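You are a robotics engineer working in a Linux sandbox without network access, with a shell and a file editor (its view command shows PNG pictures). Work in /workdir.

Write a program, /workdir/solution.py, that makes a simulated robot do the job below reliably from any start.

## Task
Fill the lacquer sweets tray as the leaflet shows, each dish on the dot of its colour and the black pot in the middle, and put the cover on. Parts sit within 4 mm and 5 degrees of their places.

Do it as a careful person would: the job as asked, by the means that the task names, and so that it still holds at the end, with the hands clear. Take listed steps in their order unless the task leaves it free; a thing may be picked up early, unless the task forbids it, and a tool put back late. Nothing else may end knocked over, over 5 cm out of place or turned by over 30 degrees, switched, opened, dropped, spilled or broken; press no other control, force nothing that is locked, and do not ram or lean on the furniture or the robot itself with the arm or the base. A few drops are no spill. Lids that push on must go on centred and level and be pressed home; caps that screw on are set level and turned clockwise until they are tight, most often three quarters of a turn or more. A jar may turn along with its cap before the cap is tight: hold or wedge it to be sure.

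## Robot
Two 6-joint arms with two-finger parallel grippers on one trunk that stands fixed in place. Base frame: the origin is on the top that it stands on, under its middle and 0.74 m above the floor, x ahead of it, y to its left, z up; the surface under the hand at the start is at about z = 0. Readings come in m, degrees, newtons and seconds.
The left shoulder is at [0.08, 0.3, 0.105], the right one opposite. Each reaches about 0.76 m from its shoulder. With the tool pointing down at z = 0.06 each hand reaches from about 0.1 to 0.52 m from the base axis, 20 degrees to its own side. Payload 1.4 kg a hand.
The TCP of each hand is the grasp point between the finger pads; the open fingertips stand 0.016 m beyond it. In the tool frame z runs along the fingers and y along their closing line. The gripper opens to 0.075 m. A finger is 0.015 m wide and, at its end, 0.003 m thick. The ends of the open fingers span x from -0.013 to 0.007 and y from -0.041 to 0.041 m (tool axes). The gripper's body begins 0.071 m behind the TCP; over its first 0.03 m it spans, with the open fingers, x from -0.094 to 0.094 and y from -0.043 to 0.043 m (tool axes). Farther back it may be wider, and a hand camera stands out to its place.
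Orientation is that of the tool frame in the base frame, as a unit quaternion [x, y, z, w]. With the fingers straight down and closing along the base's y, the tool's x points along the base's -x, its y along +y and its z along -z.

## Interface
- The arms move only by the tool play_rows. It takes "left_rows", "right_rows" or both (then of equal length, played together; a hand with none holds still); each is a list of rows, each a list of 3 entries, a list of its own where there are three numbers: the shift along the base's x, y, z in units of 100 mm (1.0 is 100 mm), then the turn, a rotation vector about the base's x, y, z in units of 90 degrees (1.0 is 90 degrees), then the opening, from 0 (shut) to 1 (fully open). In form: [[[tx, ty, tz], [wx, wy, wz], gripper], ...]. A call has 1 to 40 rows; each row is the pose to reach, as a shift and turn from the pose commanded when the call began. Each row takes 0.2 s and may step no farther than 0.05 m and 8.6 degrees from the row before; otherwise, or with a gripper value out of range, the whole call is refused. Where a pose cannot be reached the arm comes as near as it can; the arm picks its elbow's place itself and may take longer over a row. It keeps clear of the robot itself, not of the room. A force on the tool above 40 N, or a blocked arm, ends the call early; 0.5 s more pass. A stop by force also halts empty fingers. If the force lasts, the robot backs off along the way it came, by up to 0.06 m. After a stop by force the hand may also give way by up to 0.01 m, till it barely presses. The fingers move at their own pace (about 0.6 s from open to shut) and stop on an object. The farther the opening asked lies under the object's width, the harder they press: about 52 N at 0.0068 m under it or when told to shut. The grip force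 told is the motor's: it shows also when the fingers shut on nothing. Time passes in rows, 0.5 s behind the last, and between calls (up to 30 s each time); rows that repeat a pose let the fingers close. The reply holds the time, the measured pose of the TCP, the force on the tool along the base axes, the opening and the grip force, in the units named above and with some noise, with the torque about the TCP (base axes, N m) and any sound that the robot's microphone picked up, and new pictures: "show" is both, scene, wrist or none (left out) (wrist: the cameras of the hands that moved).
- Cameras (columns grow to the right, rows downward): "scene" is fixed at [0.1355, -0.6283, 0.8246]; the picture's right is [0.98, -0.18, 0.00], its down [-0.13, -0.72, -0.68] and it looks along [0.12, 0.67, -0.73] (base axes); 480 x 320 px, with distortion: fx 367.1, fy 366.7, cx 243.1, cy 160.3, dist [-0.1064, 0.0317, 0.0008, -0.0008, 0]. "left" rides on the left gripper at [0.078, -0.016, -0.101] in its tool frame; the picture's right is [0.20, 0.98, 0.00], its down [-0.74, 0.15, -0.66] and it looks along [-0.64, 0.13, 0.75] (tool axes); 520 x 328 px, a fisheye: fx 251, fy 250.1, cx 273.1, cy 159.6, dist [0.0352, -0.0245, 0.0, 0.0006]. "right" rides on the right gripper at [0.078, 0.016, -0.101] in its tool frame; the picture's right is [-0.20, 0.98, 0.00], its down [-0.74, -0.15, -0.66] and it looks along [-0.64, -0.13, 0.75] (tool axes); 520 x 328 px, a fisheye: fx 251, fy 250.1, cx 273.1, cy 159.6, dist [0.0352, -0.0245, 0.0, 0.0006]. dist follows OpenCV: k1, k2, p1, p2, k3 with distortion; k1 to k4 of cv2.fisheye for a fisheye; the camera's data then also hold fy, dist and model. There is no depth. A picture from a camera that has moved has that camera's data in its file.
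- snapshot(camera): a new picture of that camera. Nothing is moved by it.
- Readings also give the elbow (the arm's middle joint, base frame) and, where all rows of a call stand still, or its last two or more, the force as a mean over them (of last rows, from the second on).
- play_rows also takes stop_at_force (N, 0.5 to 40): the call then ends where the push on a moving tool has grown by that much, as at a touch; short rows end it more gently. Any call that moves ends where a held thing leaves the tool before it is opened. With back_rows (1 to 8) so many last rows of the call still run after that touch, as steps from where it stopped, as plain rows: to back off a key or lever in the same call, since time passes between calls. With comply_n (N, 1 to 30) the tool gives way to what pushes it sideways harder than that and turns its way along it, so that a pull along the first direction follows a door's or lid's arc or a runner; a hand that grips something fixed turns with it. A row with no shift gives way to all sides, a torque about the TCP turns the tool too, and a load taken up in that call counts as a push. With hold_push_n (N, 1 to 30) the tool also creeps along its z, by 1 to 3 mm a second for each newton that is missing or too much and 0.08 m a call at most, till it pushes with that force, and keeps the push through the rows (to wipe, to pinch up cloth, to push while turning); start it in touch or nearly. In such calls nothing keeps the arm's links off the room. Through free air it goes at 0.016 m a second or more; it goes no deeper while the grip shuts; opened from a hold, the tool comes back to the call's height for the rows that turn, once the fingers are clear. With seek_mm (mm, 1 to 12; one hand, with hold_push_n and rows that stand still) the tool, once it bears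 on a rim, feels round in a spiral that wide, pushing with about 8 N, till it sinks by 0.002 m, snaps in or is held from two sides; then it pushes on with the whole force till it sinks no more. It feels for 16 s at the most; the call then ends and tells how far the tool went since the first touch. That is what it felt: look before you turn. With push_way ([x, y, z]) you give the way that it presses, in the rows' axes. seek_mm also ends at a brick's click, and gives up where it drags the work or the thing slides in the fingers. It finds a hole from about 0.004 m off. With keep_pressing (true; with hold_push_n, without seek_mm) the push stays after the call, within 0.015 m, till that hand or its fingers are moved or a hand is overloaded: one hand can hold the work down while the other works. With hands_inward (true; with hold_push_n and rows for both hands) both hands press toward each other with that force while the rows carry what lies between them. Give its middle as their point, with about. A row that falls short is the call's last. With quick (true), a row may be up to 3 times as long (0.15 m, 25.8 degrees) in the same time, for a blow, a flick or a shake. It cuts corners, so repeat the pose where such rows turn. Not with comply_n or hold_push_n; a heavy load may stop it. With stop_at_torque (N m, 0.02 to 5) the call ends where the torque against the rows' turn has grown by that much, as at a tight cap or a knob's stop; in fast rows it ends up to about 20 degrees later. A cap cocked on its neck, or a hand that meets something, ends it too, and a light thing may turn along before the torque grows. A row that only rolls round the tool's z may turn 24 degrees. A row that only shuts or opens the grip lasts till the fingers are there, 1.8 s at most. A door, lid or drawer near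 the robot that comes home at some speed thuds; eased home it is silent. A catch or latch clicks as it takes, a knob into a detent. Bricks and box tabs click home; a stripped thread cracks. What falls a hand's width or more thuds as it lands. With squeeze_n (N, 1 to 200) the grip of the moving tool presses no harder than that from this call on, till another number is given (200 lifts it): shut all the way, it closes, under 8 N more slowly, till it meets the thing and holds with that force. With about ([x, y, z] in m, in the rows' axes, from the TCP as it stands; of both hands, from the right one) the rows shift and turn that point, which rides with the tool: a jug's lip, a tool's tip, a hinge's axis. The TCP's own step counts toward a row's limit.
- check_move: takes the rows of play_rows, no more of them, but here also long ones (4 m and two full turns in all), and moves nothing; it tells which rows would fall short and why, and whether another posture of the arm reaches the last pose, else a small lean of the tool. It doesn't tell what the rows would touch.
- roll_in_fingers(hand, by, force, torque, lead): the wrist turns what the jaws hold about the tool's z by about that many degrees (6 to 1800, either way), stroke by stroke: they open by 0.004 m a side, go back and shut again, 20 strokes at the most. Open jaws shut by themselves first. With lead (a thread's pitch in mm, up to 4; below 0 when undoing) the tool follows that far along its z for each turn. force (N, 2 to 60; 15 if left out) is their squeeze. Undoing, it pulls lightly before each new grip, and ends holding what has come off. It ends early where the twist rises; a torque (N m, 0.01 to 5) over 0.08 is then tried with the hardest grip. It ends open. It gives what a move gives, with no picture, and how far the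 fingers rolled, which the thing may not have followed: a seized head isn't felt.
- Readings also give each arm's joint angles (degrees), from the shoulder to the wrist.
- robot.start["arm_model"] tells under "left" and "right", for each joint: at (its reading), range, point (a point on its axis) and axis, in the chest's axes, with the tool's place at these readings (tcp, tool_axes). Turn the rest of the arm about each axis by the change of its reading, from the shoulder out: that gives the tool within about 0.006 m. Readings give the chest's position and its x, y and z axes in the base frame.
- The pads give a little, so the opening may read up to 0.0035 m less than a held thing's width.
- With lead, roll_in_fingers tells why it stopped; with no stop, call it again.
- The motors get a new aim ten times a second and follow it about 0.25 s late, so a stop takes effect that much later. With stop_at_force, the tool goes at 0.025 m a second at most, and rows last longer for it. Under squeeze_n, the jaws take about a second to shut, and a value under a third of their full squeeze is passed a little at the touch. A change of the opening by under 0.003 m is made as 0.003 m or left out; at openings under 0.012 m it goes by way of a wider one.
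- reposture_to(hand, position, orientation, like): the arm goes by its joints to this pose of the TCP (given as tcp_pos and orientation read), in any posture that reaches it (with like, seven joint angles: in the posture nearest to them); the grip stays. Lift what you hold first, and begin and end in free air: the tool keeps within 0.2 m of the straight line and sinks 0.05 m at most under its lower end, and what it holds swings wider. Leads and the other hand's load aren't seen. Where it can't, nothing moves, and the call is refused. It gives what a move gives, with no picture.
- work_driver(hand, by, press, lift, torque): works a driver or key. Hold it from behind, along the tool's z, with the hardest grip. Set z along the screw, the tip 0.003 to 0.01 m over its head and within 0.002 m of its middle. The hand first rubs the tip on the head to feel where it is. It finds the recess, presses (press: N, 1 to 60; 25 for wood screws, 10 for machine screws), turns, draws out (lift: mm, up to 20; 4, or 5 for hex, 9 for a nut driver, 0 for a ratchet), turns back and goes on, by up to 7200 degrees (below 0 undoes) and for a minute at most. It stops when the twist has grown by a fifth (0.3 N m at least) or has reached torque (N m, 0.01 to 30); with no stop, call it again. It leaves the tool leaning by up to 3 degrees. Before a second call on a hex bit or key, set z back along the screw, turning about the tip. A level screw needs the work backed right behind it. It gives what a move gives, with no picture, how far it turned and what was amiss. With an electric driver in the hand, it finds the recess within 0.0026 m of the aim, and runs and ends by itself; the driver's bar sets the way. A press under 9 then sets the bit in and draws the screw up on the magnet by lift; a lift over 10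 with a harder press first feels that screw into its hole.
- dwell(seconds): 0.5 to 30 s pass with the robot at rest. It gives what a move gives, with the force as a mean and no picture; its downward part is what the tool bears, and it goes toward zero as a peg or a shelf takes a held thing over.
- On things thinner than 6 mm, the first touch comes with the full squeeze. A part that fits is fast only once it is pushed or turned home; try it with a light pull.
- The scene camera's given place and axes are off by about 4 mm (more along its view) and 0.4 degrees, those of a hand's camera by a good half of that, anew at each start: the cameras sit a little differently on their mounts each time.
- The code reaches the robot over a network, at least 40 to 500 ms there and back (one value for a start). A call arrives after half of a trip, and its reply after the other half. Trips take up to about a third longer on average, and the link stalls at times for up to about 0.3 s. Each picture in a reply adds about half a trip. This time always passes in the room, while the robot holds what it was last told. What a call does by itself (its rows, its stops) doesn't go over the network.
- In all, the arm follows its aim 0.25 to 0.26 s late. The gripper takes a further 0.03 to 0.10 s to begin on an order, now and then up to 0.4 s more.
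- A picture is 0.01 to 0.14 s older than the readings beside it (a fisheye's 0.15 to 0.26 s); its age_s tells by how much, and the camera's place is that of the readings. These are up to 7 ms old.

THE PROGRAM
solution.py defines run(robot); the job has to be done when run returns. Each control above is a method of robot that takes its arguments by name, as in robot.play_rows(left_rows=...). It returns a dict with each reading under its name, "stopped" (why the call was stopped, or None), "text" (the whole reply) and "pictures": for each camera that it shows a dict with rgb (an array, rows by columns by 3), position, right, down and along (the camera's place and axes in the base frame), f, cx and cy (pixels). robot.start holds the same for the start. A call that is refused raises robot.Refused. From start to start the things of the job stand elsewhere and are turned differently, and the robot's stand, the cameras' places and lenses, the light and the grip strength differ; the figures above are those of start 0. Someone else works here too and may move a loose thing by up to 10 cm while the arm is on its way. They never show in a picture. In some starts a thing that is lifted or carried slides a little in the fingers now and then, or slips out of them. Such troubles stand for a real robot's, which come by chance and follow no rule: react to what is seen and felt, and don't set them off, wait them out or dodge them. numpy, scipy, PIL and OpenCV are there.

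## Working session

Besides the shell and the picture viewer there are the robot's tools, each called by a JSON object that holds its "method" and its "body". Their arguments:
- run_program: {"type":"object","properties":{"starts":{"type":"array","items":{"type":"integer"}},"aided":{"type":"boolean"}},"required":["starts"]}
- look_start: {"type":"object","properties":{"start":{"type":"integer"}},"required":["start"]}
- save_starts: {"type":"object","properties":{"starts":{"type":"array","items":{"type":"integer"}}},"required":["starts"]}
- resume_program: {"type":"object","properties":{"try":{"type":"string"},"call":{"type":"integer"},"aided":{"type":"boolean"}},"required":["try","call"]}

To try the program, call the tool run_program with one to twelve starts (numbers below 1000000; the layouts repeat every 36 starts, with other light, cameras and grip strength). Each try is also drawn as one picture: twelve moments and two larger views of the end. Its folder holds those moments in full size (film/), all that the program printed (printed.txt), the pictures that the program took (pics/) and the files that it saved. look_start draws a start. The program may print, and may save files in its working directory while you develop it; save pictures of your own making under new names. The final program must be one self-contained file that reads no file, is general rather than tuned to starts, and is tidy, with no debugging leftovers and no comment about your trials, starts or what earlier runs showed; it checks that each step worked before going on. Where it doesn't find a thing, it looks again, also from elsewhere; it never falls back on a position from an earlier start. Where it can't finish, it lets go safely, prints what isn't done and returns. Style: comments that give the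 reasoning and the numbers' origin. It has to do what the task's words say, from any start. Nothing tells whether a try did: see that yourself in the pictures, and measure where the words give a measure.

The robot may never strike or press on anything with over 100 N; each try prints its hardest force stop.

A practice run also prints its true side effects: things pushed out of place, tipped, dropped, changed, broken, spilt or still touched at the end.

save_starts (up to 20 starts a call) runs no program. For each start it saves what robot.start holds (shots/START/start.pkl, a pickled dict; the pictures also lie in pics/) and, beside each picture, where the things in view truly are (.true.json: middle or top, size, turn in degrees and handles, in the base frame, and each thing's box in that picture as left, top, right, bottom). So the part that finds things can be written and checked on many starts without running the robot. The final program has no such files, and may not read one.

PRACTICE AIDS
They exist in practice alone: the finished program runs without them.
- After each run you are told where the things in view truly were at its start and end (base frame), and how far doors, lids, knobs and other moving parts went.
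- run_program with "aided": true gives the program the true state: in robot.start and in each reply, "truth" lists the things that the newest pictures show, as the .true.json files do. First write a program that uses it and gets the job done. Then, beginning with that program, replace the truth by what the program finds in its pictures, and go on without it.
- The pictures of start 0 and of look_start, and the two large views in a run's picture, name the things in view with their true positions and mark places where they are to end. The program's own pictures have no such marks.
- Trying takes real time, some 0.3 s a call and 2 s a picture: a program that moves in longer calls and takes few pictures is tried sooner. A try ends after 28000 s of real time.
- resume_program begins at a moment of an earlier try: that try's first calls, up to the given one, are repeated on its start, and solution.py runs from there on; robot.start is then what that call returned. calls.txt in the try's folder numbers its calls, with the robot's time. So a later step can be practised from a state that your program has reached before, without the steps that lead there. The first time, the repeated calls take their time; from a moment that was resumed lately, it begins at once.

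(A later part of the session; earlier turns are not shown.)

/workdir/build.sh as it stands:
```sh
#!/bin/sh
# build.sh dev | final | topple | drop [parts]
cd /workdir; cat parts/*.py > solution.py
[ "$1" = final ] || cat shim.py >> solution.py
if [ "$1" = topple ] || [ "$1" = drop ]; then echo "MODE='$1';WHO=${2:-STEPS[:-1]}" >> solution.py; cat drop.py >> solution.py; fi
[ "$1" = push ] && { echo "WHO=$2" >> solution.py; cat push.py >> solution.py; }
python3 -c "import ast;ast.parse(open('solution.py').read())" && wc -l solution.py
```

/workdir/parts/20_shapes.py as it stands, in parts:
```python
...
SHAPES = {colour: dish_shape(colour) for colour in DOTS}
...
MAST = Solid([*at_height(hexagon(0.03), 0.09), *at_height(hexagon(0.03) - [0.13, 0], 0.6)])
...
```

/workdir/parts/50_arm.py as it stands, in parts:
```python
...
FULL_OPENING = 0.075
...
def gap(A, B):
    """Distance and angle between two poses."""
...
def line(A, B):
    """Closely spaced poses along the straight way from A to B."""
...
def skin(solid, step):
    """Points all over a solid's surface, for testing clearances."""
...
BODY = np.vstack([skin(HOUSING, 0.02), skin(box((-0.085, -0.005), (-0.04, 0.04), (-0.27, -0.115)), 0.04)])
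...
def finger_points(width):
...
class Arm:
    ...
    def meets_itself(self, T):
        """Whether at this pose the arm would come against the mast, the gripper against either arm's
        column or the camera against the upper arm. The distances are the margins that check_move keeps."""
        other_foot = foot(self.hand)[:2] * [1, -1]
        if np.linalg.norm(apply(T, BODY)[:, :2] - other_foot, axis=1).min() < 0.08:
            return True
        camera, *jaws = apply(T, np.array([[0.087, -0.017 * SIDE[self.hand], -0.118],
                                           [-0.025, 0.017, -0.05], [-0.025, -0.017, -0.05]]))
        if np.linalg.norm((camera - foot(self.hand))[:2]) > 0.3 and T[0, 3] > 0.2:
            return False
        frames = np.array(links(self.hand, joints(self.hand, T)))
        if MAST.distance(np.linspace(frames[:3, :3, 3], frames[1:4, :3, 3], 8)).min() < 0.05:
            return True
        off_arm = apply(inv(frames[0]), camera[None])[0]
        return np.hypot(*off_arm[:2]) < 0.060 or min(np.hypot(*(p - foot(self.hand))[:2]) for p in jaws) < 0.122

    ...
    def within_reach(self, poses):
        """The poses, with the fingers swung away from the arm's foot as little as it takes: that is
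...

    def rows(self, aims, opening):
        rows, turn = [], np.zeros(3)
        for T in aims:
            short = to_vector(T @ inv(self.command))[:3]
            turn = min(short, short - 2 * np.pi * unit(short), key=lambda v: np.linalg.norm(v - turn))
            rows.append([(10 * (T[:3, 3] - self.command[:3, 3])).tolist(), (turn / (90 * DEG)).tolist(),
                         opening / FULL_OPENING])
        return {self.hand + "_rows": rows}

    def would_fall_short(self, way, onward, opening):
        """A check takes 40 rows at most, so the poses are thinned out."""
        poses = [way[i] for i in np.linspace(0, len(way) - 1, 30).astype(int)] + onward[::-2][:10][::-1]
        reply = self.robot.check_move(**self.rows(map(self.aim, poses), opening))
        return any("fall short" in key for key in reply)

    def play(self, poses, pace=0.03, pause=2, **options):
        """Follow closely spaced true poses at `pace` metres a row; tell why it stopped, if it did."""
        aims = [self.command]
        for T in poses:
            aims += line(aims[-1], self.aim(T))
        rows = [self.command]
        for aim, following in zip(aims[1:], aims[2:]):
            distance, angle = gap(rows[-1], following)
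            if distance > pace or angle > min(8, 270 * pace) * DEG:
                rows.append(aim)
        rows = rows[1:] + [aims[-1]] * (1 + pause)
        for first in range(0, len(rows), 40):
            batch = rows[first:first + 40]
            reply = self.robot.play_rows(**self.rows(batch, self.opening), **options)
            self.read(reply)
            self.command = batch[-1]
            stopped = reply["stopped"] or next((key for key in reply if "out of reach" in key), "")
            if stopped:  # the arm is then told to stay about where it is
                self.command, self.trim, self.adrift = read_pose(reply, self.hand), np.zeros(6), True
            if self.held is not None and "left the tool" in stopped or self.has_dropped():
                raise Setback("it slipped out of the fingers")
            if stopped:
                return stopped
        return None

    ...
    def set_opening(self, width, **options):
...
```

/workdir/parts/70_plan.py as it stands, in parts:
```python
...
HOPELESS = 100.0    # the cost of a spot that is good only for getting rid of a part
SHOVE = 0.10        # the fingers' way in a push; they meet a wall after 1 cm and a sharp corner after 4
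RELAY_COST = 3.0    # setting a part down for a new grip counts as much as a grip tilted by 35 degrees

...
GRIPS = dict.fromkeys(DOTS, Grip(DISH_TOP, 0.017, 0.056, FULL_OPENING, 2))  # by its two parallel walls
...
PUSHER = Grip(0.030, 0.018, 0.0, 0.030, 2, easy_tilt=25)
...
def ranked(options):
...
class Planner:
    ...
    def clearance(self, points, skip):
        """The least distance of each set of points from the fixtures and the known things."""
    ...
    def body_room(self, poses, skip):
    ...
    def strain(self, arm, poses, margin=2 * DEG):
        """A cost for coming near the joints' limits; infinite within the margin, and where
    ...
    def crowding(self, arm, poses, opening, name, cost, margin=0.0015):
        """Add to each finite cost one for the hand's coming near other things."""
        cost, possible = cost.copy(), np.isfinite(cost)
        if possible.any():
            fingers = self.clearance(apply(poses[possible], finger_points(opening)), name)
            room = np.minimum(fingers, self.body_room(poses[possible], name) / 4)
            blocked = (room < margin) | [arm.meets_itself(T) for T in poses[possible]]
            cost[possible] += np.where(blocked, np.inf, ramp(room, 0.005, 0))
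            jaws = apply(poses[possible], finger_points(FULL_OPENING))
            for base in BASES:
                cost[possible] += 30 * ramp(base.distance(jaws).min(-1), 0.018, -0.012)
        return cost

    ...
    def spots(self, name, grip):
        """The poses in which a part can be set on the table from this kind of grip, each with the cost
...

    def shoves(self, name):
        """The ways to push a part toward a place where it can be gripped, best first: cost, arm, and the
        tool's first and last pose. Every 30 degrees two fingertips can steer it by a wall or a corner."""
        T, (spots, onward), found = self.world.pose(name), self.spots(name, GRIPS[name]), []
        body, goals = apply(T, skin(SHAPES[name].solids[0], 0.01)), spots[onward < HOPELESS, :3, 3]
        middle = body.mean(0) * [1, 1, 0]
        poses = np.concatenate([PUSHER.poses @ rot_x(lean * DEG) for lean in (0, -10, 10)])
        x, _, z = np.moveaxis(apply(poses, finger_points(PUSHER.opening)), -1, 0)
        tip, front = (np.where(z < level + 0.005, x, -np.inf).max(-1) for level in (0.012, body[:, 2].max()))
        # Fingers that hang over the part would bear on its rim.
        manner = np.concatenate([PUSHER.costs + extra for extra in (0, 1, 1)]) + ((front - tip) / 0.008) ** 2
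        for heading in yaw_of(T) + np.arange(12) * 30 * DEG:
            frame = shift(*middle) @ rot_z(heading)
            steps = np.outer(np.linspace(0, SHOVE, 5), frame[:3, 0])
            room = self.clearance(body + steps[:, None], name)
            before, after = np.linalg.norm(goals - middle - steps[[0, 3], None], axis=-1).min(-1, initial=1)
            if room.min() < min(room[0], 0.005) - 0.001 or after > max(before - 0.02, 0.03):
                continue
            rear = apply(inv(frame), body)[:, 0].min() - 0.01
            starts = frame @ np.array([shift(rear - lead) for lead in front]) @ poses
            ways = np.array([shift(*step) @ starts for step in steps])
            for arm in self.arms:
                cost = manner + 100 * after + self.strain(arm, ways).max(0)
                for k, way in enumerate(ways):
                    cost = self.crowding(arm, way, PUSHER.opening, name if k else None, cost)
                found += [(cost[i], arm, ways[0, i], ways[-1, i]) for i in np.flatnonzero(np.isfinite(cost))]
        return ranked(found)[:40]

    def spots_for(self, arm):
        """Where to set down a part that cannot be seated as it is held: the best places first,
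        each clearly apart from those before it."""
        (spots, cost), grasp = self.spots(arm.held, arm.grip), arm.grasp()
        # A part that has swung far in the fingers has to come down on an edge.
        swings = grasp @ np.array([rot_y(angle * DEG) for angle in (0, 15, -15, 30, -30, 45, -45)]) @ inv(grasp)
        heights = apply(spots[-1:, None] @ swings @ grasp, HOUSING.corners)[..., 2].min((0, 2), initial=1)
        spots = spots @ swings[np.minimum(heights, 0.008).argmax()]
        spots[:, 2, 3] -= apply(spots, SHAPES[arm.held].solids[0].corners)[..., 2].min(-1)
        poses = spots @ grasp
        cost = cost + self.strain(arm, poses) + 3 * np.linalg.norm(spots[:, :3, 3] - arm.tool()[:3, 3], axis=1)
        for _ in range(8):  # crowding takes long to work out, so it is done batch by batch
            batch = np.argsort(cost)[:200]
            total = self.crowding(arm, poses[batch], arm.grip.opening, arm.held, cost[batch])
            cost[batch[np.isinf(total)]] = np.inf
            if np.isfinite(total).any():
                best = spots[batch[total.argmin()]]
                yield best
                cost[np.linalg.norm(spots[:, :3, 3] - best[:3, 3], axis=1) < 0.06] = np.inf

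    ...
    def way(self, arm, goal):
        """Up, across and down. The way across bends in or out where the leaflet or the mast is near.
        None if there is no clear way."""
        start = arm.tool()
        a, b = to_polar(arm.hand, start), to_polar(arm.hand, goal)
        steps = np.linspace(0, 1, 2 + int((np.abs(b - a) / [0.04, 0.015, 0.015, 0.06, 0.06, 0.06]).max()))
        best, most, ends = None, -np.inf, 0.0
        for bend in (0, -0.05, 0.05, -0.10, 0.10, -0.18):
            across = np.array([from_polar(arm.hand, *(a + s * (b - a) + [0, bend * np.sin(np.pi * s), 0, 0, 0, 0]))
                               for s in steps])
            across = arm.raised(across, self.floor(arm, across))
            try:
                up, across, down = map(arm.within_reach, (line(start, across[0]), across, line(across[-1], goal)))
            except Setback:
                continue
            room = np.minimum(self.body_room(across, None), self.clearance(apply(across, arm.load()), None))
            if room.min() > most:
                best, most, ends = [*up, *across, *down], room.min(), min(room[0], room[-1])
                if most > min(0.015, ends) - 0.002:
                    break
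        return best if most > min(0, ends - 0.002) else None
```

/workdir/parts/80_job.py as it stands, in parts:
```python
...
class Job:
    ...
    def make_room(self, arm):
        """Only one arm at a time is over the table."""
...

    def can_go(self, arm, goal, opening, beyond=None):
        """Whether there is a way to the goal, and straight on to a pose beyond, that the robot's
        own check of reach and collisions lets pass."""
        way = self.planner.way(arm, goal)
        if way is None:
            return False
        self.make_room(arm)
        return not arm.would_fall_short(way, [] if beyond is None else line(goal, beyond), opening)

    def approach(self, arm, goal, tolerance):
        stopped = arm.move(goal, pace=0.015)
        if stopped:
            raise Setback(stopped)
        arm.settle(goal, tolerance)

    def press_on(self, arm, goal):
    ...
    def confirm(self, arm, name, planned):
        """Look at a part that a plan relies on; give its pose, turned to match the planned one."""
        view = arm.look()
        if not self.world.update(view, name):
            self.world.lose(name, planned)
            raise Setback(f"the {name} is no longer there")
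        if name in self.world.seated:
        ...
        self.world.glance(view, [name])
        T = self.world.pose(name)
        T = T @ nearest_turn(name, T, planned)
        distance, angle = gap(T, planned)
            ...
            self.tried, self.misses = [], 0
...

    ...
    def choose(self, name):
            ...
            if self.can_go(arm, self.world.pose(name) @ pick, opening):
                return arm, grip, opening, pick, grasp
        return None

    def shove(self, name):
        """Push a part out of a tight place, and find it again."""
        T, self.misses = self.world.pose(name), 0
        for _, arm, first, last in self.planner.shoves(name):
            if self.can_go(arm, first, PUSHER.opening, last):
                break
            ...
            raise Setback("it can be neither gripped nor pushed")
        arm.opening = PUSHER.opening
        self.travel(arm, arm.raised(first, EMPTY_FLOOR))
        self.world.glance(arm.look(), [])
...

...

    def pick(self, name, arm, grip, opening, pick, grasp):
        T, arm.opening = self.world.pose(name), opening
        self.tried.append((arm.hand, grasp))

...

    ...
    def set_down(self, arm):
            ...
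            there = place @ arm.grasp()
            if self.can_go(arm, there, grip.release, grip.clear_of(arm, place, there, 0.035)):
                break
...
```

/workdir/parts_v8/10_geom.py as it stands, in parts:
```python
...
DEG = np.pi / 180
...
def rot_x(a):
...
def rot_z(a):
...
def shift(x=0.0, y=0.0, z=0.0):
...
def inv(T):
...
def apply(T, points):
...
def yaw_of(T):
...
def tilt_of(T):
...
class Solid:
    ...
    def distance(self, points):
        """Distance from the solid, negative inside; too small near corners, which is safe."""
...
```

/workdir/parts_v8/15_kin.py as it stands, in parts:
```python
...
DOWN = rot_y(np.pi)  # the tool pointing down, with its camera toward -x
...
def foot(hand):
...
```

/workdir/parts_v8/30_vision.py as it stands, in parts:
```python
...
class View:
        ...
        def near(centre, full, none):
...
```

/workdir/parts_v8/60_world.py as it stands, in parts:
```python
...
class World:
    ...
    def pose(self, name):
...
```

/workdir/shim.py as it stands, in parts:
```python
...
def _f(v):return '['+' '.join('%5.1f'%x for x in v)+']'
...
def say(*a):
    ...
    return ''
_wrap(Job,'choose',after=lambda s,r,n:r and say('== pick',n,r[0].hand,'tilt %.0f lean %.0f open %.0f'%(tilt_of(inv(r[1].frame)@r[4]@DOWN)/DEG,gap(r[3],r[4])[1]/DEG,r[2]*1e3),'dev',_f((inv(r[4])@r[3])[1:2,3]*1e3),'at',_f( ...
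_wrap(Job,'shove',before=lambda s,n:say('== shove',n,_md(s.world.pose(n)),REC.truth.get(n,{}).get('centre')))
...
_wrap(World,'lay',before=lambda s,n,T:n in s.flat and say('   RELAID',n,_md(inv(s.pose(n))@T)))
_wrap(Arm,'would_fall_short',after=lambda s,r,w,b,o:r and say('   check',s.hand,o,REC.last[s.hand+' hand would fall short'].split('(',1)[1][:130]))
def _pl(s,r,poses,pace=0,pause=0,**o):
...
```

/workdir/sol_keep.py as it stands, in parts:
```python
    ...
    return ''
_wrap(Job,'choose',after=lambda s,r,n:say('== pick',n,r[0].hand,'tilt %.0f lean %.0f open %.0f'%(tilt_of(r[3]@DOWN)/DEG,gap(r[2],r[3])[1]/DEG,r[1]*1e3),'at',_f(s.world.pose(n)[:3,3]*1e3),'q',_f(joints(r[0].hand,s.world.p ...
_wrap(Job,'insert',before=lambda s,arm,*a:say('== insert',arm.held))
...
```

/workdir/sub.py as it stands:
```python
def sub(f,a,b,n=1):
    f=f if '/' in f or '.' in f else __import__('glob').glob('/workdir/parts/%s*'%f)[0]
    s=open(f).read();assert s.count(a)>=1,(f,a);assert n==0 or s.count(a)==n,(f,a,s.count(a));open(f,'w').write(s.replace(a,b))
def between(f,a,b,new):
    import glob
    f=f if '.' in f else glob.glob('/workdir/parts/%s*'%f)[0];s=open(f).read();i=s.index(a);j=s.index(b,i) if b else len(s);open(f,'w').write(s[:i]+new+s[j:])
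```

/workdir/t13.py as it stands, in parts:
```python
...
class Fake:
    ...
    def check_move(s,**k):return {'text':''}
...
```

```bash
cd /workdir && cat > e17.py <<'E'
from sub import *
sub('50','''        other_foot = foot(self.hand)[:2] * [1, -1]
        if np.linalg.norm(apply(T, BODY)[:, :2] - other_foot, axis=1).min() < 0.08:
            return True
''','''        body, other_foot = apply(T, BODY), foot(self.hand)[:2] * [1, -1]
        if np.linalg.norm(body[:, :2] - other_foot, axis=1).min() < 0.08 or MAST.distance(body).min() < 0.025:
            return True
''')
sub('50','''        """Whether at this pose the arm would come against the mast, the gripper against either arm's
        column or the camera against the upper arm. The distances are the margins that check_move keeps."""''','''        """Whether at this pose the arm would come against the mast, the gripper against either arm's
        column or the camera against the upper arm. The distances are the margins that the robot keeps."""''')
between('50','    def would_fall_short(self','    def play(self','''    def would_fall_short(self, way, onward):
        """The robot's own check, with the fingers as they are. It takes 40 rows at most."""
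        poses = [way[i] for i in np.linspace(0, len(way) - 1, 30).astype(int)] + list(onward[::-2][:10][::-1])
        return any("fall short" in key for key in self.robot.check_move(**self.rows(map(self.aim, poses))))

''')
sub('50','def rows(self, aims, opening):','def rows(self, aims):')
sub('50','                         opening / FULL_OPENING])','                         self.opening / FULL_OPENING])')
sub('50','self.rows(batch, self.opening)','self.rows(batch)')
between('80','    def can_go(self','    def approach(self','''    def can_go(self, arm, goal, opening, beyond=None):
        """Whether there is a way to the goal, and straight on to a pose beyond, that the robot's
        own check of reach and collisions lets pass. The fingers are set to the opening for it."""
        try:
            way, onward = self.planner.way(arm, goal), [] if beyond is None else arm.within_reach(line(goal, beyond))
        except Setback:
            return False
        if way is None:
            return False
        self.make_room(arm)
        if opening != arm.opening:
            arm.set_opening(opening)
        return not arm.would_fall_short(way, onward)

''')
sub('80','self.can_go(arm, there, grip.release, grip','self.can_go(arm, there, 0, grip')
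sub('80','''        T, self.misses = self.world.pose(name), 0
        for _, arm''','''        T, self.misses = self.world.pose(name), 0
        self.make_room(None)  # the fingers may still be round the part
        for _, arm''')
sub('80','''        arm.opening = PUSHER.opening
''','')
sub('80','''        T, arm.opening = self.world.pose(name), opening
''','''        T = self.world.pose(name)
''')
sub('80','def pick(self, name, arm, grip, opening, pick, grasp):','def pick(self, name, arm, grip, pick, grasp):')
sub('80','return arm, grip, opening, pick, grasp','return arm, grip, pick, grasp')
sub('70','''            fingers = self.clearance(apply(poses[possible], finger_points(opening)), name)
            room = np.minimum(fingers, self.body_room(poses[possible], name) / 4)
''','''            jaws = apply(poses[possible], finger_points(opening))
            room = np.minimum(self.clearance(jaws, name), self.body_room(poses[possible], name) / 4)
''')
sub('70','''            jaws = apply(poses[possible], finger_points(FULL_OPENING))
''','')
sub('70','''SHOVE = 0.10        # the fingers' way in a push; they meet a wall after 1 cm and a sharp corner after 4
''','''SHOVE = 0.075       # the fingers' way in a push; the part goes about 1.5 cm less
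''')
between('70','    def shoves(self, name):','    def spots_for(self, arm):','''    def behind(self, name, frame):
        """Tool poses for pushing a part along the frame's x, a little short of touching it, with their costs."""
        poses = np.concatenate([PUSHER.poses @ rot_x(lean * DEG) for lean in (0, -10, 10)])
        costs = np.concatenate([PUSHER.costs + extra for extra in (0, 1, 1)])
        fingers = apply(poses, finger_points(PUSHER.opening))
        local, backs = inv(self.world.pose(name)) @ frame, np.arange(0.02, SHAPES[name].radius + 0.08, 0.004)
        room = np.array([SHAPES[name].solids[0].distance(apply(local @ shift(-back), fingers)) for back in backs])
        first = (room.min(-1) > 0.006).argmax(0)
        # Fingers that hang over the part would bear on its rim rather than on its wall.
        at_tips = np.where(fingers[..., 2] < 0.018, room[first, np.arange(len(poses))], np.inf).min(-1)
        return frame @ np.array([shift(-back) for back in backs[first]]) @ poses, costs + (at_tips / 0.008) ** 2

    def shoves(self, name):
        """The ways to push a part toward a place where it can be gripped, best first: cost, arm, and the
        tool's first and last pose. Every 30 degrees two fingertips get a hold on a wall or a corner,
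        and friction lets them steer it somewhat aside."""
        T, (spots, onward), found = self.world.pose(name), self.spots(name, GRIPS[name]), []
        body, goals = apply(T, skin(SHAPES[name].solids[0], 0.01)), spots[onward < HOPELESS, :3, 3]
        middle = body.mean(0) * [1, 1, 0]
        for heading in yaw_of(T) + np.arange(12) * 30 * DEG:
            starts, manner = self.behind(name, shift(*middle) @ rot_z(heading))
            for veer in (0, -20, 20):
                steps = np.outer(np.linspace(0, SHOVE, 4), rot_z(heading + veer * DEG)[:3, 0])
                room = self.clearance(body + steps[:, None], name)
                before, after = np.linalg.norm(goals - middle - steps[[0, -1], None], axis=-1).min(-1, initial=1)
                if room.min() < min(room[0], 0.005) - 0.001 or after > max(before - 0.02, 0.03):
                    continue
                ways = np.array([shift(*step) @ starts for step in steps])
                for arm in self.arms:
                    cost = manner + (veer / 15) ** 2 + 100 * after + self.strain(arm, ways).max(0)
                    cost = np.max([self.crowding(arm, way, PUSHER.opening, name, cost) for way in ways], axis=0)
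                    found += [(cost[i], arm, ways[0, i], ways[-1, i]) for i in np.argsort(cost)[:12:3]
                              if np.isfinite(cost[i])]
        return ranked(found)[:40]

''')
sub('70','''            if room.min() > most:
                best, most, ends = [*up, *across, *down], room.min(), min(room[0], room[-1])
''','''            least = min(room.min(), 0.008) if any(map(arm.meets_itself, across[1:-1])) else room.min()
            if least > most:
                best, most, ends = [*up, *across, *down], least, min(room[0], room[-1])
''')
sub('70','''The way across bends in or out where the leaflet or the mast is near.
        None if there is no clear way."""''','''The way across bends in or out where the leaflet or the robot itself
        is near. None if there is no clear way."""''')
sub('shim.py',"after=lambda s,r,w,b,o:r and say('   check',s.hand,o,","after=lambda s,r,w,b:r and say('   check',s.hand,s.opening,")
sub('shim.py',"(tilt_of(inv(r[1].frame)@r[4]@DOWN)/DEG,gap(r[3],r[4])[1]/DEG,r[2]*1e3),'dev',_f((inv(r[4])@r[3])","(tilt_of(inv(r[1].frame)@r[3]@DOWN)/DEG,gap(r[2],r[3])[1]/DEG,r[0].opening*1e3),'dev',_f((inv(r[3])@r[2])")
sub('shim.py',"s.world.pose(n)@r[3])/DEG","s.world.pose(n)@r[2])/DEG")
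E
python3 e17.py && ./build.sh dev && python3 t73.py; python3 t75.py | head -11
```

```text
2140 solution.py
(0.068, -0.151) 24 40 4.0s grips ['r18', 'r18', 'r19']
   6.0 right [  10.00 -139.00   28.00] [75.00 -8.00] tilt 0 [119.00 -14.00 139.00  55.00  -0.00 -55.00] True
   6.3 right [  10.00 -139.00   28.00] [ 73.00  18.00] tilt 0 [119.00 -14.00 139.00  55.00  -0.00 -55.00] True
   6.5 right [   8.00 -139.00   28.00] [ 73.00  18.00] tilt 10 [126.00  -6.00 136.00  57.00   7.00 -47.00] True
   53.1 left [ -17.00 -181.00   28.00] [ 54.00  52.00] tilt 45 [-90.00  36.00  84.00  38.00  40.00  58.00] True
(0.032, -0.167) 19 17 2.7s grips ['r32', 'r32', 'r32']
   10.9 right [ -25.00 -150.00   28.00] [ 74.00  12.00] tilt 0 [129.00 -11.00 137.00  54.00  -0.00 -40.00] True
   13.1 right [ -26.00 -150.00   29.00] [ 74.00  12.00] tilt 10 [123.00 -19.00 141.00  50.00  -7.00 -45.00] True
   15.3 right [ -35.00 -148.00   29.00] [ 74.00  12.00] tilt 27 [109.00 -17.00 141.00  52.00 -27.00 -61.00] True
   53.3 left [ -62.00 -192.00   28.00] [ 71.00  24.00] tilt 25 [ -92.00   43.00   75.00   52.00   23.00 -113.00] True
(0.054, -0.16) 24 20 2.8s grips ['l27', 'l27', 'l27']
   7.9 right [  -7.00 -147.00   28.00] [ 73.00  18.00] tilt 5 [128.00 -10.00 137.00  56.00   4.00 -46.00] True
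   9.9 right [  -4.00 -148.00   29.00] [ 73.00  18.00] tilt 5 [121.00 -18.00 141.00  54.00  -4.00 -53.00] True
   11.3 right [  -5.00 -148.00   29.00] [ 73.00  18.00] tilt 10 [117.00 -21.00 143.00  53.00  -8.00 -56.00] True
   55.0 left [ -31.00 -190.00   28.00] [ 54.00  52.00] tilt 45 [-92.00  38.00  81.00  37.00  40.00  56.00] True
(0.068, -0.151) 84 28 2.9s grips ['r11', 'r11', 'r12']
   6.5 right [  23.00 -146.00   28.00] [ 73.00  18.00] tilt 10 [124.00 -10.00 139.00  58.00   8.00 -50.00] True
   8.6 right [  18.00 -145.00   28.00] [ 73.00  18.00] tilt 20 [130.00  -0.00 135.00  60.00  14.00 -42.00] True
   11.5 right [  16.00 -145.00   29.00] [ 73.00  18.00] tilt 14 [107.00 -12.00 137.00  60.00 -13.00 -69.00] True
   54.9 left [ -20.00 -186.00   28.00] [ 54.00  52.00] tilt 25 [ -87.00   40.00   81.00   49.00   23.00 -113.00] True
(0.068, -0.151) -36 37 3.7s grips ['r19', 'r19', 'r20']
   5.8 right [  26.00 -141.00   28.00] [ 73.00  18.00] tilt 5 [119.00 -13.00 140.00  56.00   4.00 -55.00] True
   7.2 right [  26.00 -141.00   28.00] [75.00 -8.00] tilt 5 [119.00 -13.00 140.00  56.00   4.00 -55.00] True
   7.2 right [  21.00 -140.00   28.00] [ 73.00  18.00] tilt 20 [129.00  -0.00 134.00  60.00  14.00 -43.00] True
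   41.7 left [  13.00 -172.00   29.00] [ 54.00  52.00] tilt 40 [-87.00  36.00  82.00  45.00  37.00  63.00] True
(0.068, -0.151) 54 35 3.6s grips ['l6', 'l6', 'l6']
   7.3 right [   9.00 -141.00   28.00] [ 73.00  18.00] tilt 10 [126.00  -7.00 136.00  57.00   7.00 -47.00] True
   8.5 right [   7.00 -141.00   28.00] [ 73.00  18.00] tilt 20 [132.00   2.00 132.00  61.00  13.00 -41.00] True
   9.0 right [   5.00 -141.00   29.00] [75.00 -8.00] tilt 18 [105.00 -12.00 137.00  59.00 -17.00 -71.00] True
   37.5 left [  -9.00 -179.00   28.00] [ 54.00  52.00] tilt 45 [-89.00  36.00  84.00  38.00  41.00  59.00] True
(0.1, -0.09) 168 40 5.8s grips ['r1', 'r2', 'r3']
   1.4 right [  46.00 -114.00   28.00] [ 71.00  23.00] tilt 5 [112.00 -16.00 142.00  54.00   5.00 -86.00] True
   2.0 right [  49.00 -113.00   28.00] [ 71.00  23.00] tilt 0 [107.00 -16.00 141.00  55.00  -0.00 -91.00] True
   2.1 left [  44.00 -114.00   29.00] [ 71.00  23.00] tilt 10 [-94.00  34.00  81.00  61.00   9.00  68.00] True
   16.9 right [  49.00 -151.00   28.00] [ 50.00  56.00] tilt 5 [ 82.00 -11.00 138.00  57.00  -3.00  34.00] True
(0.14, -0.3) 30 0 3.5s grips []
(0.07, 0.15) 100 31 2.7s grips ['l5', 'l6', 'l6']
   8.2 left [  26.00  143.00   28.00] [ 74.00 -13.00] tilt 10 [-122.00   -9.00  138.00   58.00   -7.00   48.00] True
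   9.8 left [  20.00  142.00   28.00] [ 74.00 -13.00] tilt 20 [-128.00    1.00  133.00   61.00  -13.00   40.00] True
   12.8 left [  19.00  141.00   29.00] [ 74.00 -13.00] tilt 14 [-105.00  -11.00  137.00   60.00   13.00   66.00] True
   45.8 right [ -6.00 174.00  29.00] [75.00 -0.00] tilt 41 [ 91.00  30.00  94.00  29.00 -32.00 -57.00] True
bad 1680 model says meets 180 ok 12525 model says meets 798
-1 -0.01 bad 7 ok 0
-0.01 0 bad 532 ok 68
0 0.005 bad 702 ok 347
0.005 0.01 bad 231 ok 427
0.01 0.015 bad 8 ok 196
0.015 0.02 bad 0 ok 274
0.02 0.03 bad 0 ok 535
0.03 0.05 bad 1 ok 3213
0.05 9 bad 19 ok 6667
unexplained
```

```bash
cd /workdir && ./build.sh dev && wc -l parts/*.py solution.py && awk 'length>120{print FILENAME": "FNR}' parts/*.py; cat build.sh; cat t13.py; nproc
```

```text
2140 solution.py
   131 parts/10_geom.py
    65 parts/15_kin.py
   242 parts/20_shapes.py
   356 parts/30_vision.py
   103 parts/40_estimate.py
   229 parts/50_arm.py
   270 parts/60_world.py
   285 parts/70_plan.py
   363 parts/80_job.py
  2140 solution.py
  4184 total
#!/bin/sh
# build.sh dev | final | topple | drop [parts]
cd /workdir; cat parts/*.py > solution.py
[ "$1" = final ] || cat shim.py >> solution.py
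if [ "$1" = topple ] || [ "$1" = drop ]; then echo "MODE='$1';WHO=${2:-STEPS[:-1]}" >> solution.py; cat drop.py >> solution.py; fi
[ "$1" = push ] && { echo "WHO=$2" >> solution.py; cat push.py >> solution.py; }
python3 -c "import ast;ast.parse(open('solution.py').read())" && wc -l solution.py
# planner dry run on the true layouts
exec(open('dev.py').read())
import json
class Fake:
    def __init__(s,st):s.start=st
    def check_move(s,**k):return {'text':''}
def truth(i):
    d={}
    for f in glob.glob('shots/%d/pics/*.true.json'%i): d.update(tposes(json.load(open(f))['things']))
    return d
def setup(i,rng=None):
    st=pickle.load(open('shots/%d/start.pkl'%i,'rb'));rb=Fake(st);tp=truth(i)
    est=Estimate(st);arms=[Arm(rb,h,est) for h in HANDS];w=World(est)
    for n,T in tp.items():
        if n=='leaflet': w.askew[n]=T@shift(y=-.0965)
        else: w.lay(n,T)
    if rng is not None:
        for k in (0,18): est.x[k:k+6]=rng.normal(size=6)*est.STEADY
    return w,arms,Planner(w,arms)
def goto(pl,arm,T):
    way=pl.way(arm,T)
    if way is None:raise Setback('no way')
    arm.q=arm.estimate.readings(arm.hand,way[-1]);return way
def dry(w,arms,pl):
    out=''
    for n in STEPS:
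        if w.pose(n) is None: out+=' ?'+n;continue
        out+=' |'
        for k in range(4):
            try:
                _,arm,grip,_,pick,g=next(o for o in pl.options(n,[]) if pl.way(o[1],w.pose(n)@o[4]) is not None);P=w.pose(n)
                goto(pl,arm,arm.raised(P@pick,max(EMPTY_FLOOR,GRIPS[n].top+.035)));arm.q=arm.estimate.readings(arm.hand,arm.within_reach([shift(z=.03)@P@pick])[0])
                arm.held=n;arm.grip=grip;arm.held_seen=inv(arm.estimate.mount(arm.hand))@inv(g);w.forget(n)
                out+=' %s%d'%(arm.hand[0],round(to_vector(rot_z(-yaw_of(g@DOWN))@g@DOWN)[1]/DEG))+('L%d'%round(gap(pick,g)[1]/DEG) if gap(pick,g)[1]>.01 else '')
                c=pl.seat_costs(arm,n,g[None],2)[0]+(0 if grip is GRIPS[n] else np.inf)
                S=w.pose('tray')@seat(n)@SHAPES[n].symmetries[c.argmin()] if np.isfinite(c.min()) else next(pl.spots_for(arm))
                way=goto(pl,arm,shift(z=.06)@S@g);lean=max(tilt_of(T@inv(g)) for T in way)/DEG
                if lean>20: out+='(%d)'%lean
                arm.held=None
                if np.isfinite(c.min()): w.seated.add(n);break
                w.lay(n,S)
            except Setback as e:
                out+=' FAIL %s: %s'%(n,e);w.forget(n)
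                for a in arms:a.held=None
                break
    return out
if __name__=='__main__':
  for i in (map(int,sys.argv[1:]) if sys.argv[1:] else range(36)):
    t0=time.time();o=dry(*setup(i));print('%2d %2.0fs'%(i,time.time()-t0),o,flush=True)
2
```

```bash
cd /workdir && cat parts/80_job.py
```

```text
# ---------------------------------------------------------------- the job

# Bearing (degrees, toward the arm's own side) and distance of the places from which each hand
# looks over the table. The last is also where it waits, with its elbow out of the other arm's way.
LOOKOUTS = [(0, 0.33), (-40, 0.32), (-70, 0.16), (-25, 0.16), (20, 0.16), (65, 0.16), (40, 0.31)]
# Looks at one place: the hand's twist (degrees), and how far short of the place it stays. The camera
# looks ahead, and sees past the fingertips what lies from 5 cm ahead of them to 5 cm behind.
CLOSE_LOOKS = [(0, 0.03), (0, 0.15), (70, 0.05), (-70, 0.05), (0, -0.05), (35, 0.12), (-35, 0.12)]
LOOKOUT_HEIGHT = 0.15
SQUEEZE = 30   # N; firm on rigid lacquer, and well under the gripper's most
TOUCH = 15     # N; above the joints' friction, which also shows as force
ATTEMPTS = 16  # per part; a relay, a slip, a push or a part that was moved each take one


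class Missing(Exception):
    """A thing is not to be seen from anywhere."""


class Job:
    def __init__(self, robot):
        self.robot = robot
        self.estimate = Estimate(robot.start)
        self.arms = [Arm(robot, hand, self.estimate) for hand in HANDS]
        self.world = World(self.estimate)
        self.planner = Planner(self.world, self.arms)
        self.troubles = (Setback, robot.Refused)
        self.working = list(self.arms)  # the arms that are not parked
        self.tried = []                 # the grips tried on the present part where it now lies
        self.misses = 0                 # how often in a row it could not be taken from there

    # ------------------------------------------------------------ getting about

    def follow(self, arm, goal):
        arm.trim, way = np.zeros(6), self.planner.way(arm, goal)
        stopped = "no clear way" if way is None else arm.play(way)
        if stopped:
            arm.unfold()
            raise Setback(stopped)
        arm.anchor()

    def park(self, arm):
        if arm in self.working:
            bearing, distance = LOOKOUTS[-1]
            self.follow(arm, from_polar(arm.hand, SIDE[arm.hand] * bearing * DEG, distance, LOOKOUT_HEIGHT))
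            self.working.remove(arm)

    def make_room(self, arm):
        """Only one arm at a time is over the table."""
        for other in self.arms:
            if other is not arm:
                self.park(other)

    def travel(self, arm, goal):
        self.make_room(arm)
        self.working = [arm]
        self.follow(arm, goal)

    def can_go(self, arm, goal, opening, beyond=None):
        """Whether there is a way to the goal, and straight on to a pose beyond, that the robot's
        own check of reach and collisions lets pass. The fingers are set to the opening for it."""
        try:
            way, onward = self.planner.way(arm, goal), [] if beyond is None else arm.within_reach(line(goal, beyond))
        except Setback:
            return False
        if way is None:
            return False
        self.make_room(arm)
        if opening != arm.opening:
            arm.set_opening(opening)
        return not arm.would_fall_short(way, onward)

    def approach(self, arm, goal, tolerance):
        stopped = arm.move(goal, pace=0.015)
        if stopped:
            raise Setback(stopped)
        arm.settle(goal, tolerance)

    def press_on(self, arm, goal):
        """Go slowly till something is in the way; tell whether it was. The joints' friction can
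        trip the force stop too as they change direction, but only once."""
        return all(arm.move(goal, pace=0.005, stop_at_force=TOUCH) for _ in range(2))

    def lower(self, arm, goal, tolerance):
        """Approach a pose where something may be in the way; the soft arm then stays behind."""
        if self.press_on(arm, goal) or arm.tool()[2, 3] > goal[2, 3] + 0.007:
            raise Setback("something was in the way")
        arm.settle(goal, tolerance)

    # ------------------------------------------------------------ looking

    def look_from(self, arm, bearing, distance, twist=0.0):
        """A picture from above the table; None if the hand cannot get there."""
        goal = from_polar(arm.hand, bearing, distance, LOOKOUT_HEIGHT, twist)
        if self.planner.body_room(goal, None) < 0.01:
            return None
        arm.opening = FULL_OPENING
        try:
            self.travel(arm, goal)
        except self.troubles as trouble:
            print(f"looking round: {trouble}")
            return None
        return arm.look()

    def survey(self, turn):
        """Look over the whole table for what is missing, with the bearings turned by so many degrees."""
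        views = [self.look_from(arm, SIDE[arm.hand] * (bearing + turn) * DEG, distance)
                 for arm in self.arms if arm.held is None for bearing, distance in LOOKOUTS]
        views = [*filter(None, views), View(self.robot.snapshot(camera="scene")["pictures"]["scene"]).classify()]
        present = {*self.world.known(), *self.world.seated, *(arm.held for arm in self.arms)}
        self.world.take_stock(views, [name for name in ("tray", "cover") if name not in present])
        if "leaflet" not in present:
            self.world.find_leaflet(views)
        self.world.take_stock(views, [name for name in STEPS[:-1] if name not in present])

    def look_near(self, name):
        """Look round where a part was last, with an empty hand, till it is found."""
        arm = min((arm for arm in self.arms if arm.held is None),
                  key=lambda arm: to_polar(arm.hand, self.world.last_seen[name])[1] + 0.1 * (arm not in self.working))
        for twist, short in CLOSE_LOOKS:
            bearing, distance = to_polar(arm.hand, self.world.last_seen[name])[:2]
            ahead, aside = distance - short * np.cos(twist * DEG), -short * np.sin(twist * DEG)
            view = self.look_from(arm, bearing + aside / max(ahead, 0.2), np.clip(ahead, 0.15, 0.42), twist * DEG)
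            if view is not None:
                self.world.glance(view, [])
                if self.world.update(view, name):
                    return

    def locate(self, name):
        """Look for a missing part: round where it was last and then everywhere, three times over."""
        for turn in (0, 17, -12):
            if self.world.pose(name) is None and name in self.world.last_seen:
                self.look_near(name)
            if self.world.pose(name) is None:
                self.survey(turn)
        if self.world.pose(name) is None:
            raise Missing(f"the {name} is nowhere to be seen")

    def confirm(self, arm, name, planned):
        """Look at a part that a plan relies on; give its pose, turned to match the planned one."""
        view = arm.look()
        if not self.world.update(view, name):
            self.world.lose(name, planned)
            raise Setback(f"the {name} is no longer there")
        if name in self.world.seated:
            raise Setback("it is in its place after all")
        self.world.glance(view, [name])
        T = self.world.pose(name)
        T = T @ nearest_turn(name, T, planned)
        distance, angle = gap(T, planned)
        if distance > 0.025 or angle > 12 * DEG:
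            self.tried, self.misses = [], 0
            raise Setback(f"the {name} has moved")
        return T

    # ------------------------------------------------------------ handling

    def choose(self, name):
        for _, arm, grip, opening, pick, grasp in self.planner.options(name, self.tried):
            if self.can_go(arm, self.world.pose(name) @ pick, opening):
                return arm, grip, pick, grasp
        return None

    def shove(self, name):
        """Push a part out of a tight place, and find it again."""
        T, self.misses = self.world.pose(name), 0
        self.make_room(None)  # the fingers may still be round the part
        for _, arm, first, last in self.planner.shoves(name):
            if self.can_go(arm, first, PUSHER.opening, last):
                break
        else:
            raise Setback("it can be neither gripped nor pushed")
        self.travel(arm, arm.raised(first, EMPTY_FLOOR))
        self.world.glance(arm.look(), [])
        if gap(self.world.pose(name), T)[0] > 0.008:
            raise Setback(f"the {name} has moved")
        self.lower(arm, first, 0.002)
        self.press_on(arm, last)
        pushed = (arm.tool() - first)[:3, 3] * [1, 1, 0]
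        self.tried = []
        self.world.lose(name, shift(*0.8 * pushed) @ T)
        self.approach(arm, shift(*-0.01 * unit(pushed)) @ arm.tool(), 0.01)

    def fetch(self, name):
        """Pick a part up. If no grip reaches it even after a closer look, or three have failed, push it."""
        self.misses += 1
        option = self.choose(name) if self.misses <= 3 else None
        if option is not None:
            self.pick(name, *option)
            self.misses = 0
            return
        if self.misses > 1:
            self.shove(name)
        else:
            self.world.lose(name, self.world.pose(name))
        raise Setback("no grip reached it where it stood")

    def pick(self, name, arm, grip, pick, grasp):
        T = self.world.pose(name)
        self.tried.append((arm.hand, grasp))

        def above(height):
            return grip.clear_of(arm, T, T @ pick, height)

        self.travel(arm, arm.raised(above(0.035), EMPTY_FLOOR))
        for height, tolerance in ((0.012, 0.003), (0.006, 0.002)):
            T = self.confirm(arm, name, T)
            if arm.slack(T @ pick) < 0:
                raise Setback("the grip is out of reach")
            self.approach(arm, above(height), tolerance)
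        self.lower(arm, T @ pick, 0.0015)
        if gap(arm.tool(), T @ pick)[0] > 0.005:
            raise Setback("the fingers did not get to the grip")
        arm.set_opening(0, squeeze_n=SQUEEZE)
        if abs(arm.width - grip.width) > 0.005:
            self.world.lose(name, T)
            raise Setback("the fingers did not close on the part")
        arm.held, arm.grip = name, grip
        arm.held_seen, arm.held_pattern = inv(grasp @ self.estimate.mount(arm.hand)), None
        self.world.lose(name, T)
        self.world.placed = None
        arm.look()
        self.approach(arm, shift(z=0.03) @ arm.tool(), 0.01)

    def let_go(self, arm, place):
        """Open just enough, since neighbours are near, and draw the fingers back along the walls."""
        arm.set_opening(max(arm.grip.release, arm.width + 0.008))
        self.world.askew[arm.held], arm.held = arm.tool() @ inv(arm.grasp()), None
        self.approach(arm, arm.grip.clear_of(arm, place, arm.tool(), 0.035), 0.01)

    def set_down(self, arm):
        """Put the part on a free place on the table, to be taken anew."""
        name, grip = arm.held, arm.grip
        for place in self.planner.spots_for(arm):
            there = place @ arm.grasp()
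            if self.can_go(arm, there, 0, grip.clear_of(arm, place, there, 0.035)):
                break
        else:
            arm.unfold()
            raise Setback("no free place to set the part down")
        self.travel(arm, shift(z=0.05) @ place @ arm.grasp())
        self.world.glance(arm.look(), [])
        if self.planner.clearance(apply(place, SHAPES[name].solids[0].corners), name) < 0.005:
            raise Setback("something has been put where the part was to go")
        self.lower(arm, shift(z=0.012) @ place @ arm.grasp(), 0.002)
        self.press_on(arm, shift(z=-0.003) @ place @ arm.grasp())
        self.let_go(arm, place)
        if tilt_of(place) < 60 * DEG:  # it then comes to rest on its bottom
            self.world.lay(name, place @ inv(grip.stance))
        if not self.world.update(arm.look(), name):
            self.world.lose(name, place)

    def insert(self, arm, turn, first_try):
        """Lower the part into its place in steps. The part and the tray show in the same picture,
        so the arm's own errors drop out of the comparison."""
        name, tray, aside = arm.held, self.world.pose("tray"), np.zeros(3)
        place = seat(name) @ SHAPES[name].symmetries[turn]

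        def above(height):
            return shift(*aside + height * UP) @ tray @ place @ arm.grasp()

        def measure(strictly=False):
            nonlocal tray
            if name != "cover":
                self.confirm(arm, "tray", tray)
            elif not self.world.peer(arm.look()) and strictly:
                self.world.lose("tray", tray)  # the other hand will tell whether it is gone or under glare
                raise Setback("the tray does not show through the cover")
            tray = self.world.pose("tray")

        self.travel(arm, above(0.07))
        # First over the neighbours' tops, then just over the rim, then down.
        for height, tolerance in ((0.045, 0.0015), (0.021, 0.001), (0.018, 0.0007)):
            measure(strictly=first_try and height > SHAFT)
            if not np.isfinite(self.planner.seat_costs(arm, name, arm.grasp()[None], leeway=3)[0, turn]):
                raise Setback("the place cannot be reached with this grip")
            self.lower(arm, above(height), tolerance)
        for attempt in range(3):
            self.press_on(arm, above(-0.002))
            self.estimate.loosen("tray")
            measure()
            off = (arm.tool() @ inv(arm.grasp()) - tray @ place)[:3, 3]
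            if off[2] < 0.004:  # the ribs are 9 mm high
                break
            if attempt == 2:
                raise Setback("it did not go down into its place")
            aside = -0.0015 * unit(off * [1, 1, 0])  # it rests on something on the side to which it is off
            self.lower(arm, above(off[2] + 0.004), 0.0007)
        self.world.placed = name
        self.world.fallen.add(name)
        self.let_go(arm, tray @ seat(name))
        self.estimate.loosen("tray")
        if not self.world.update(arm.look(), name):
            self.world.lose(name, tray @ seat(name))

    def regroup(self):
        """After a setback: find out whether the fingers still hold their part, and loosen empty ones."""
        for arm in self.working:
            if arm.held is not None:
                arm.read(self.robot.dwell(seconds=1))  # the jaws take a moment to close on nothing
            if arm.has_dropped():
                self.world.lose(arm.held, arm.tool() @ inv(arm.grasp()))
                self.world.fallen.add(arm.held)
                arm.held = None
            if arm.held is None and arm.opening == 0:
                arm.set_opening(arm.width + 0.012)

    def holder(self):
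        return next((arm for arm in self.arms if arm.held is not None), None)

    def bring(self, name):
        """Get one part into its place, planning anew after each setback; tell whether it is there."""
        self.tried, self.misses, insertions = [], 0, 0
        for _ in range(ATTEMPTS):
            try:
                self.locate("tray")
                if self.holder() is None:
                    self.locate(name)
                    if name in self.world.seated:
                        break
                    self.fetch(name)
                    insertions = 0
                arm = self.holder()
                costs = self.planner.seat_costs(arm, name, arm.grasp()[None], leeway=2)[0]
                if arm.grip is GRIPS[name] and np.isfinite(costs).any() and insertions < 3:
                    insertions += 1
                    self.insert(arm, costs.argmin(), insertions == 1)
                else:
                    self.set_down(arm)
            except self.troubles as trouble:
                print(f"{name}: {trouble}")
                self.regroup()
            if name in self.world.seated:
                break
        return name in self.world.seated

    def withdraw(self):
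        """Put down what is still in a hand, and take both hands away."""
        for _ in range(4):
            try:
                if self.holder() is not None:
                    self.set_down(self.holder())
                for arm in self.arms:
                    self.park(arm)
                return
            except self.troubles as trouble:
                print(f"withdrawing: {trouble}")
                self.regroup()

    def do(self):
        try:
            for name in STEPS:
                if not self.bring(name):
                    break
        except Missing as missing:
            print(missing)
        finally:
            self.withdraw()
        undone = [name for name in STEPS if name not in self.world.seated]
        print("Not in place: " + ", ".join(undone) if undone else "The tray is filled and covered.")


def run(robot):
    Job(robot).do()
```

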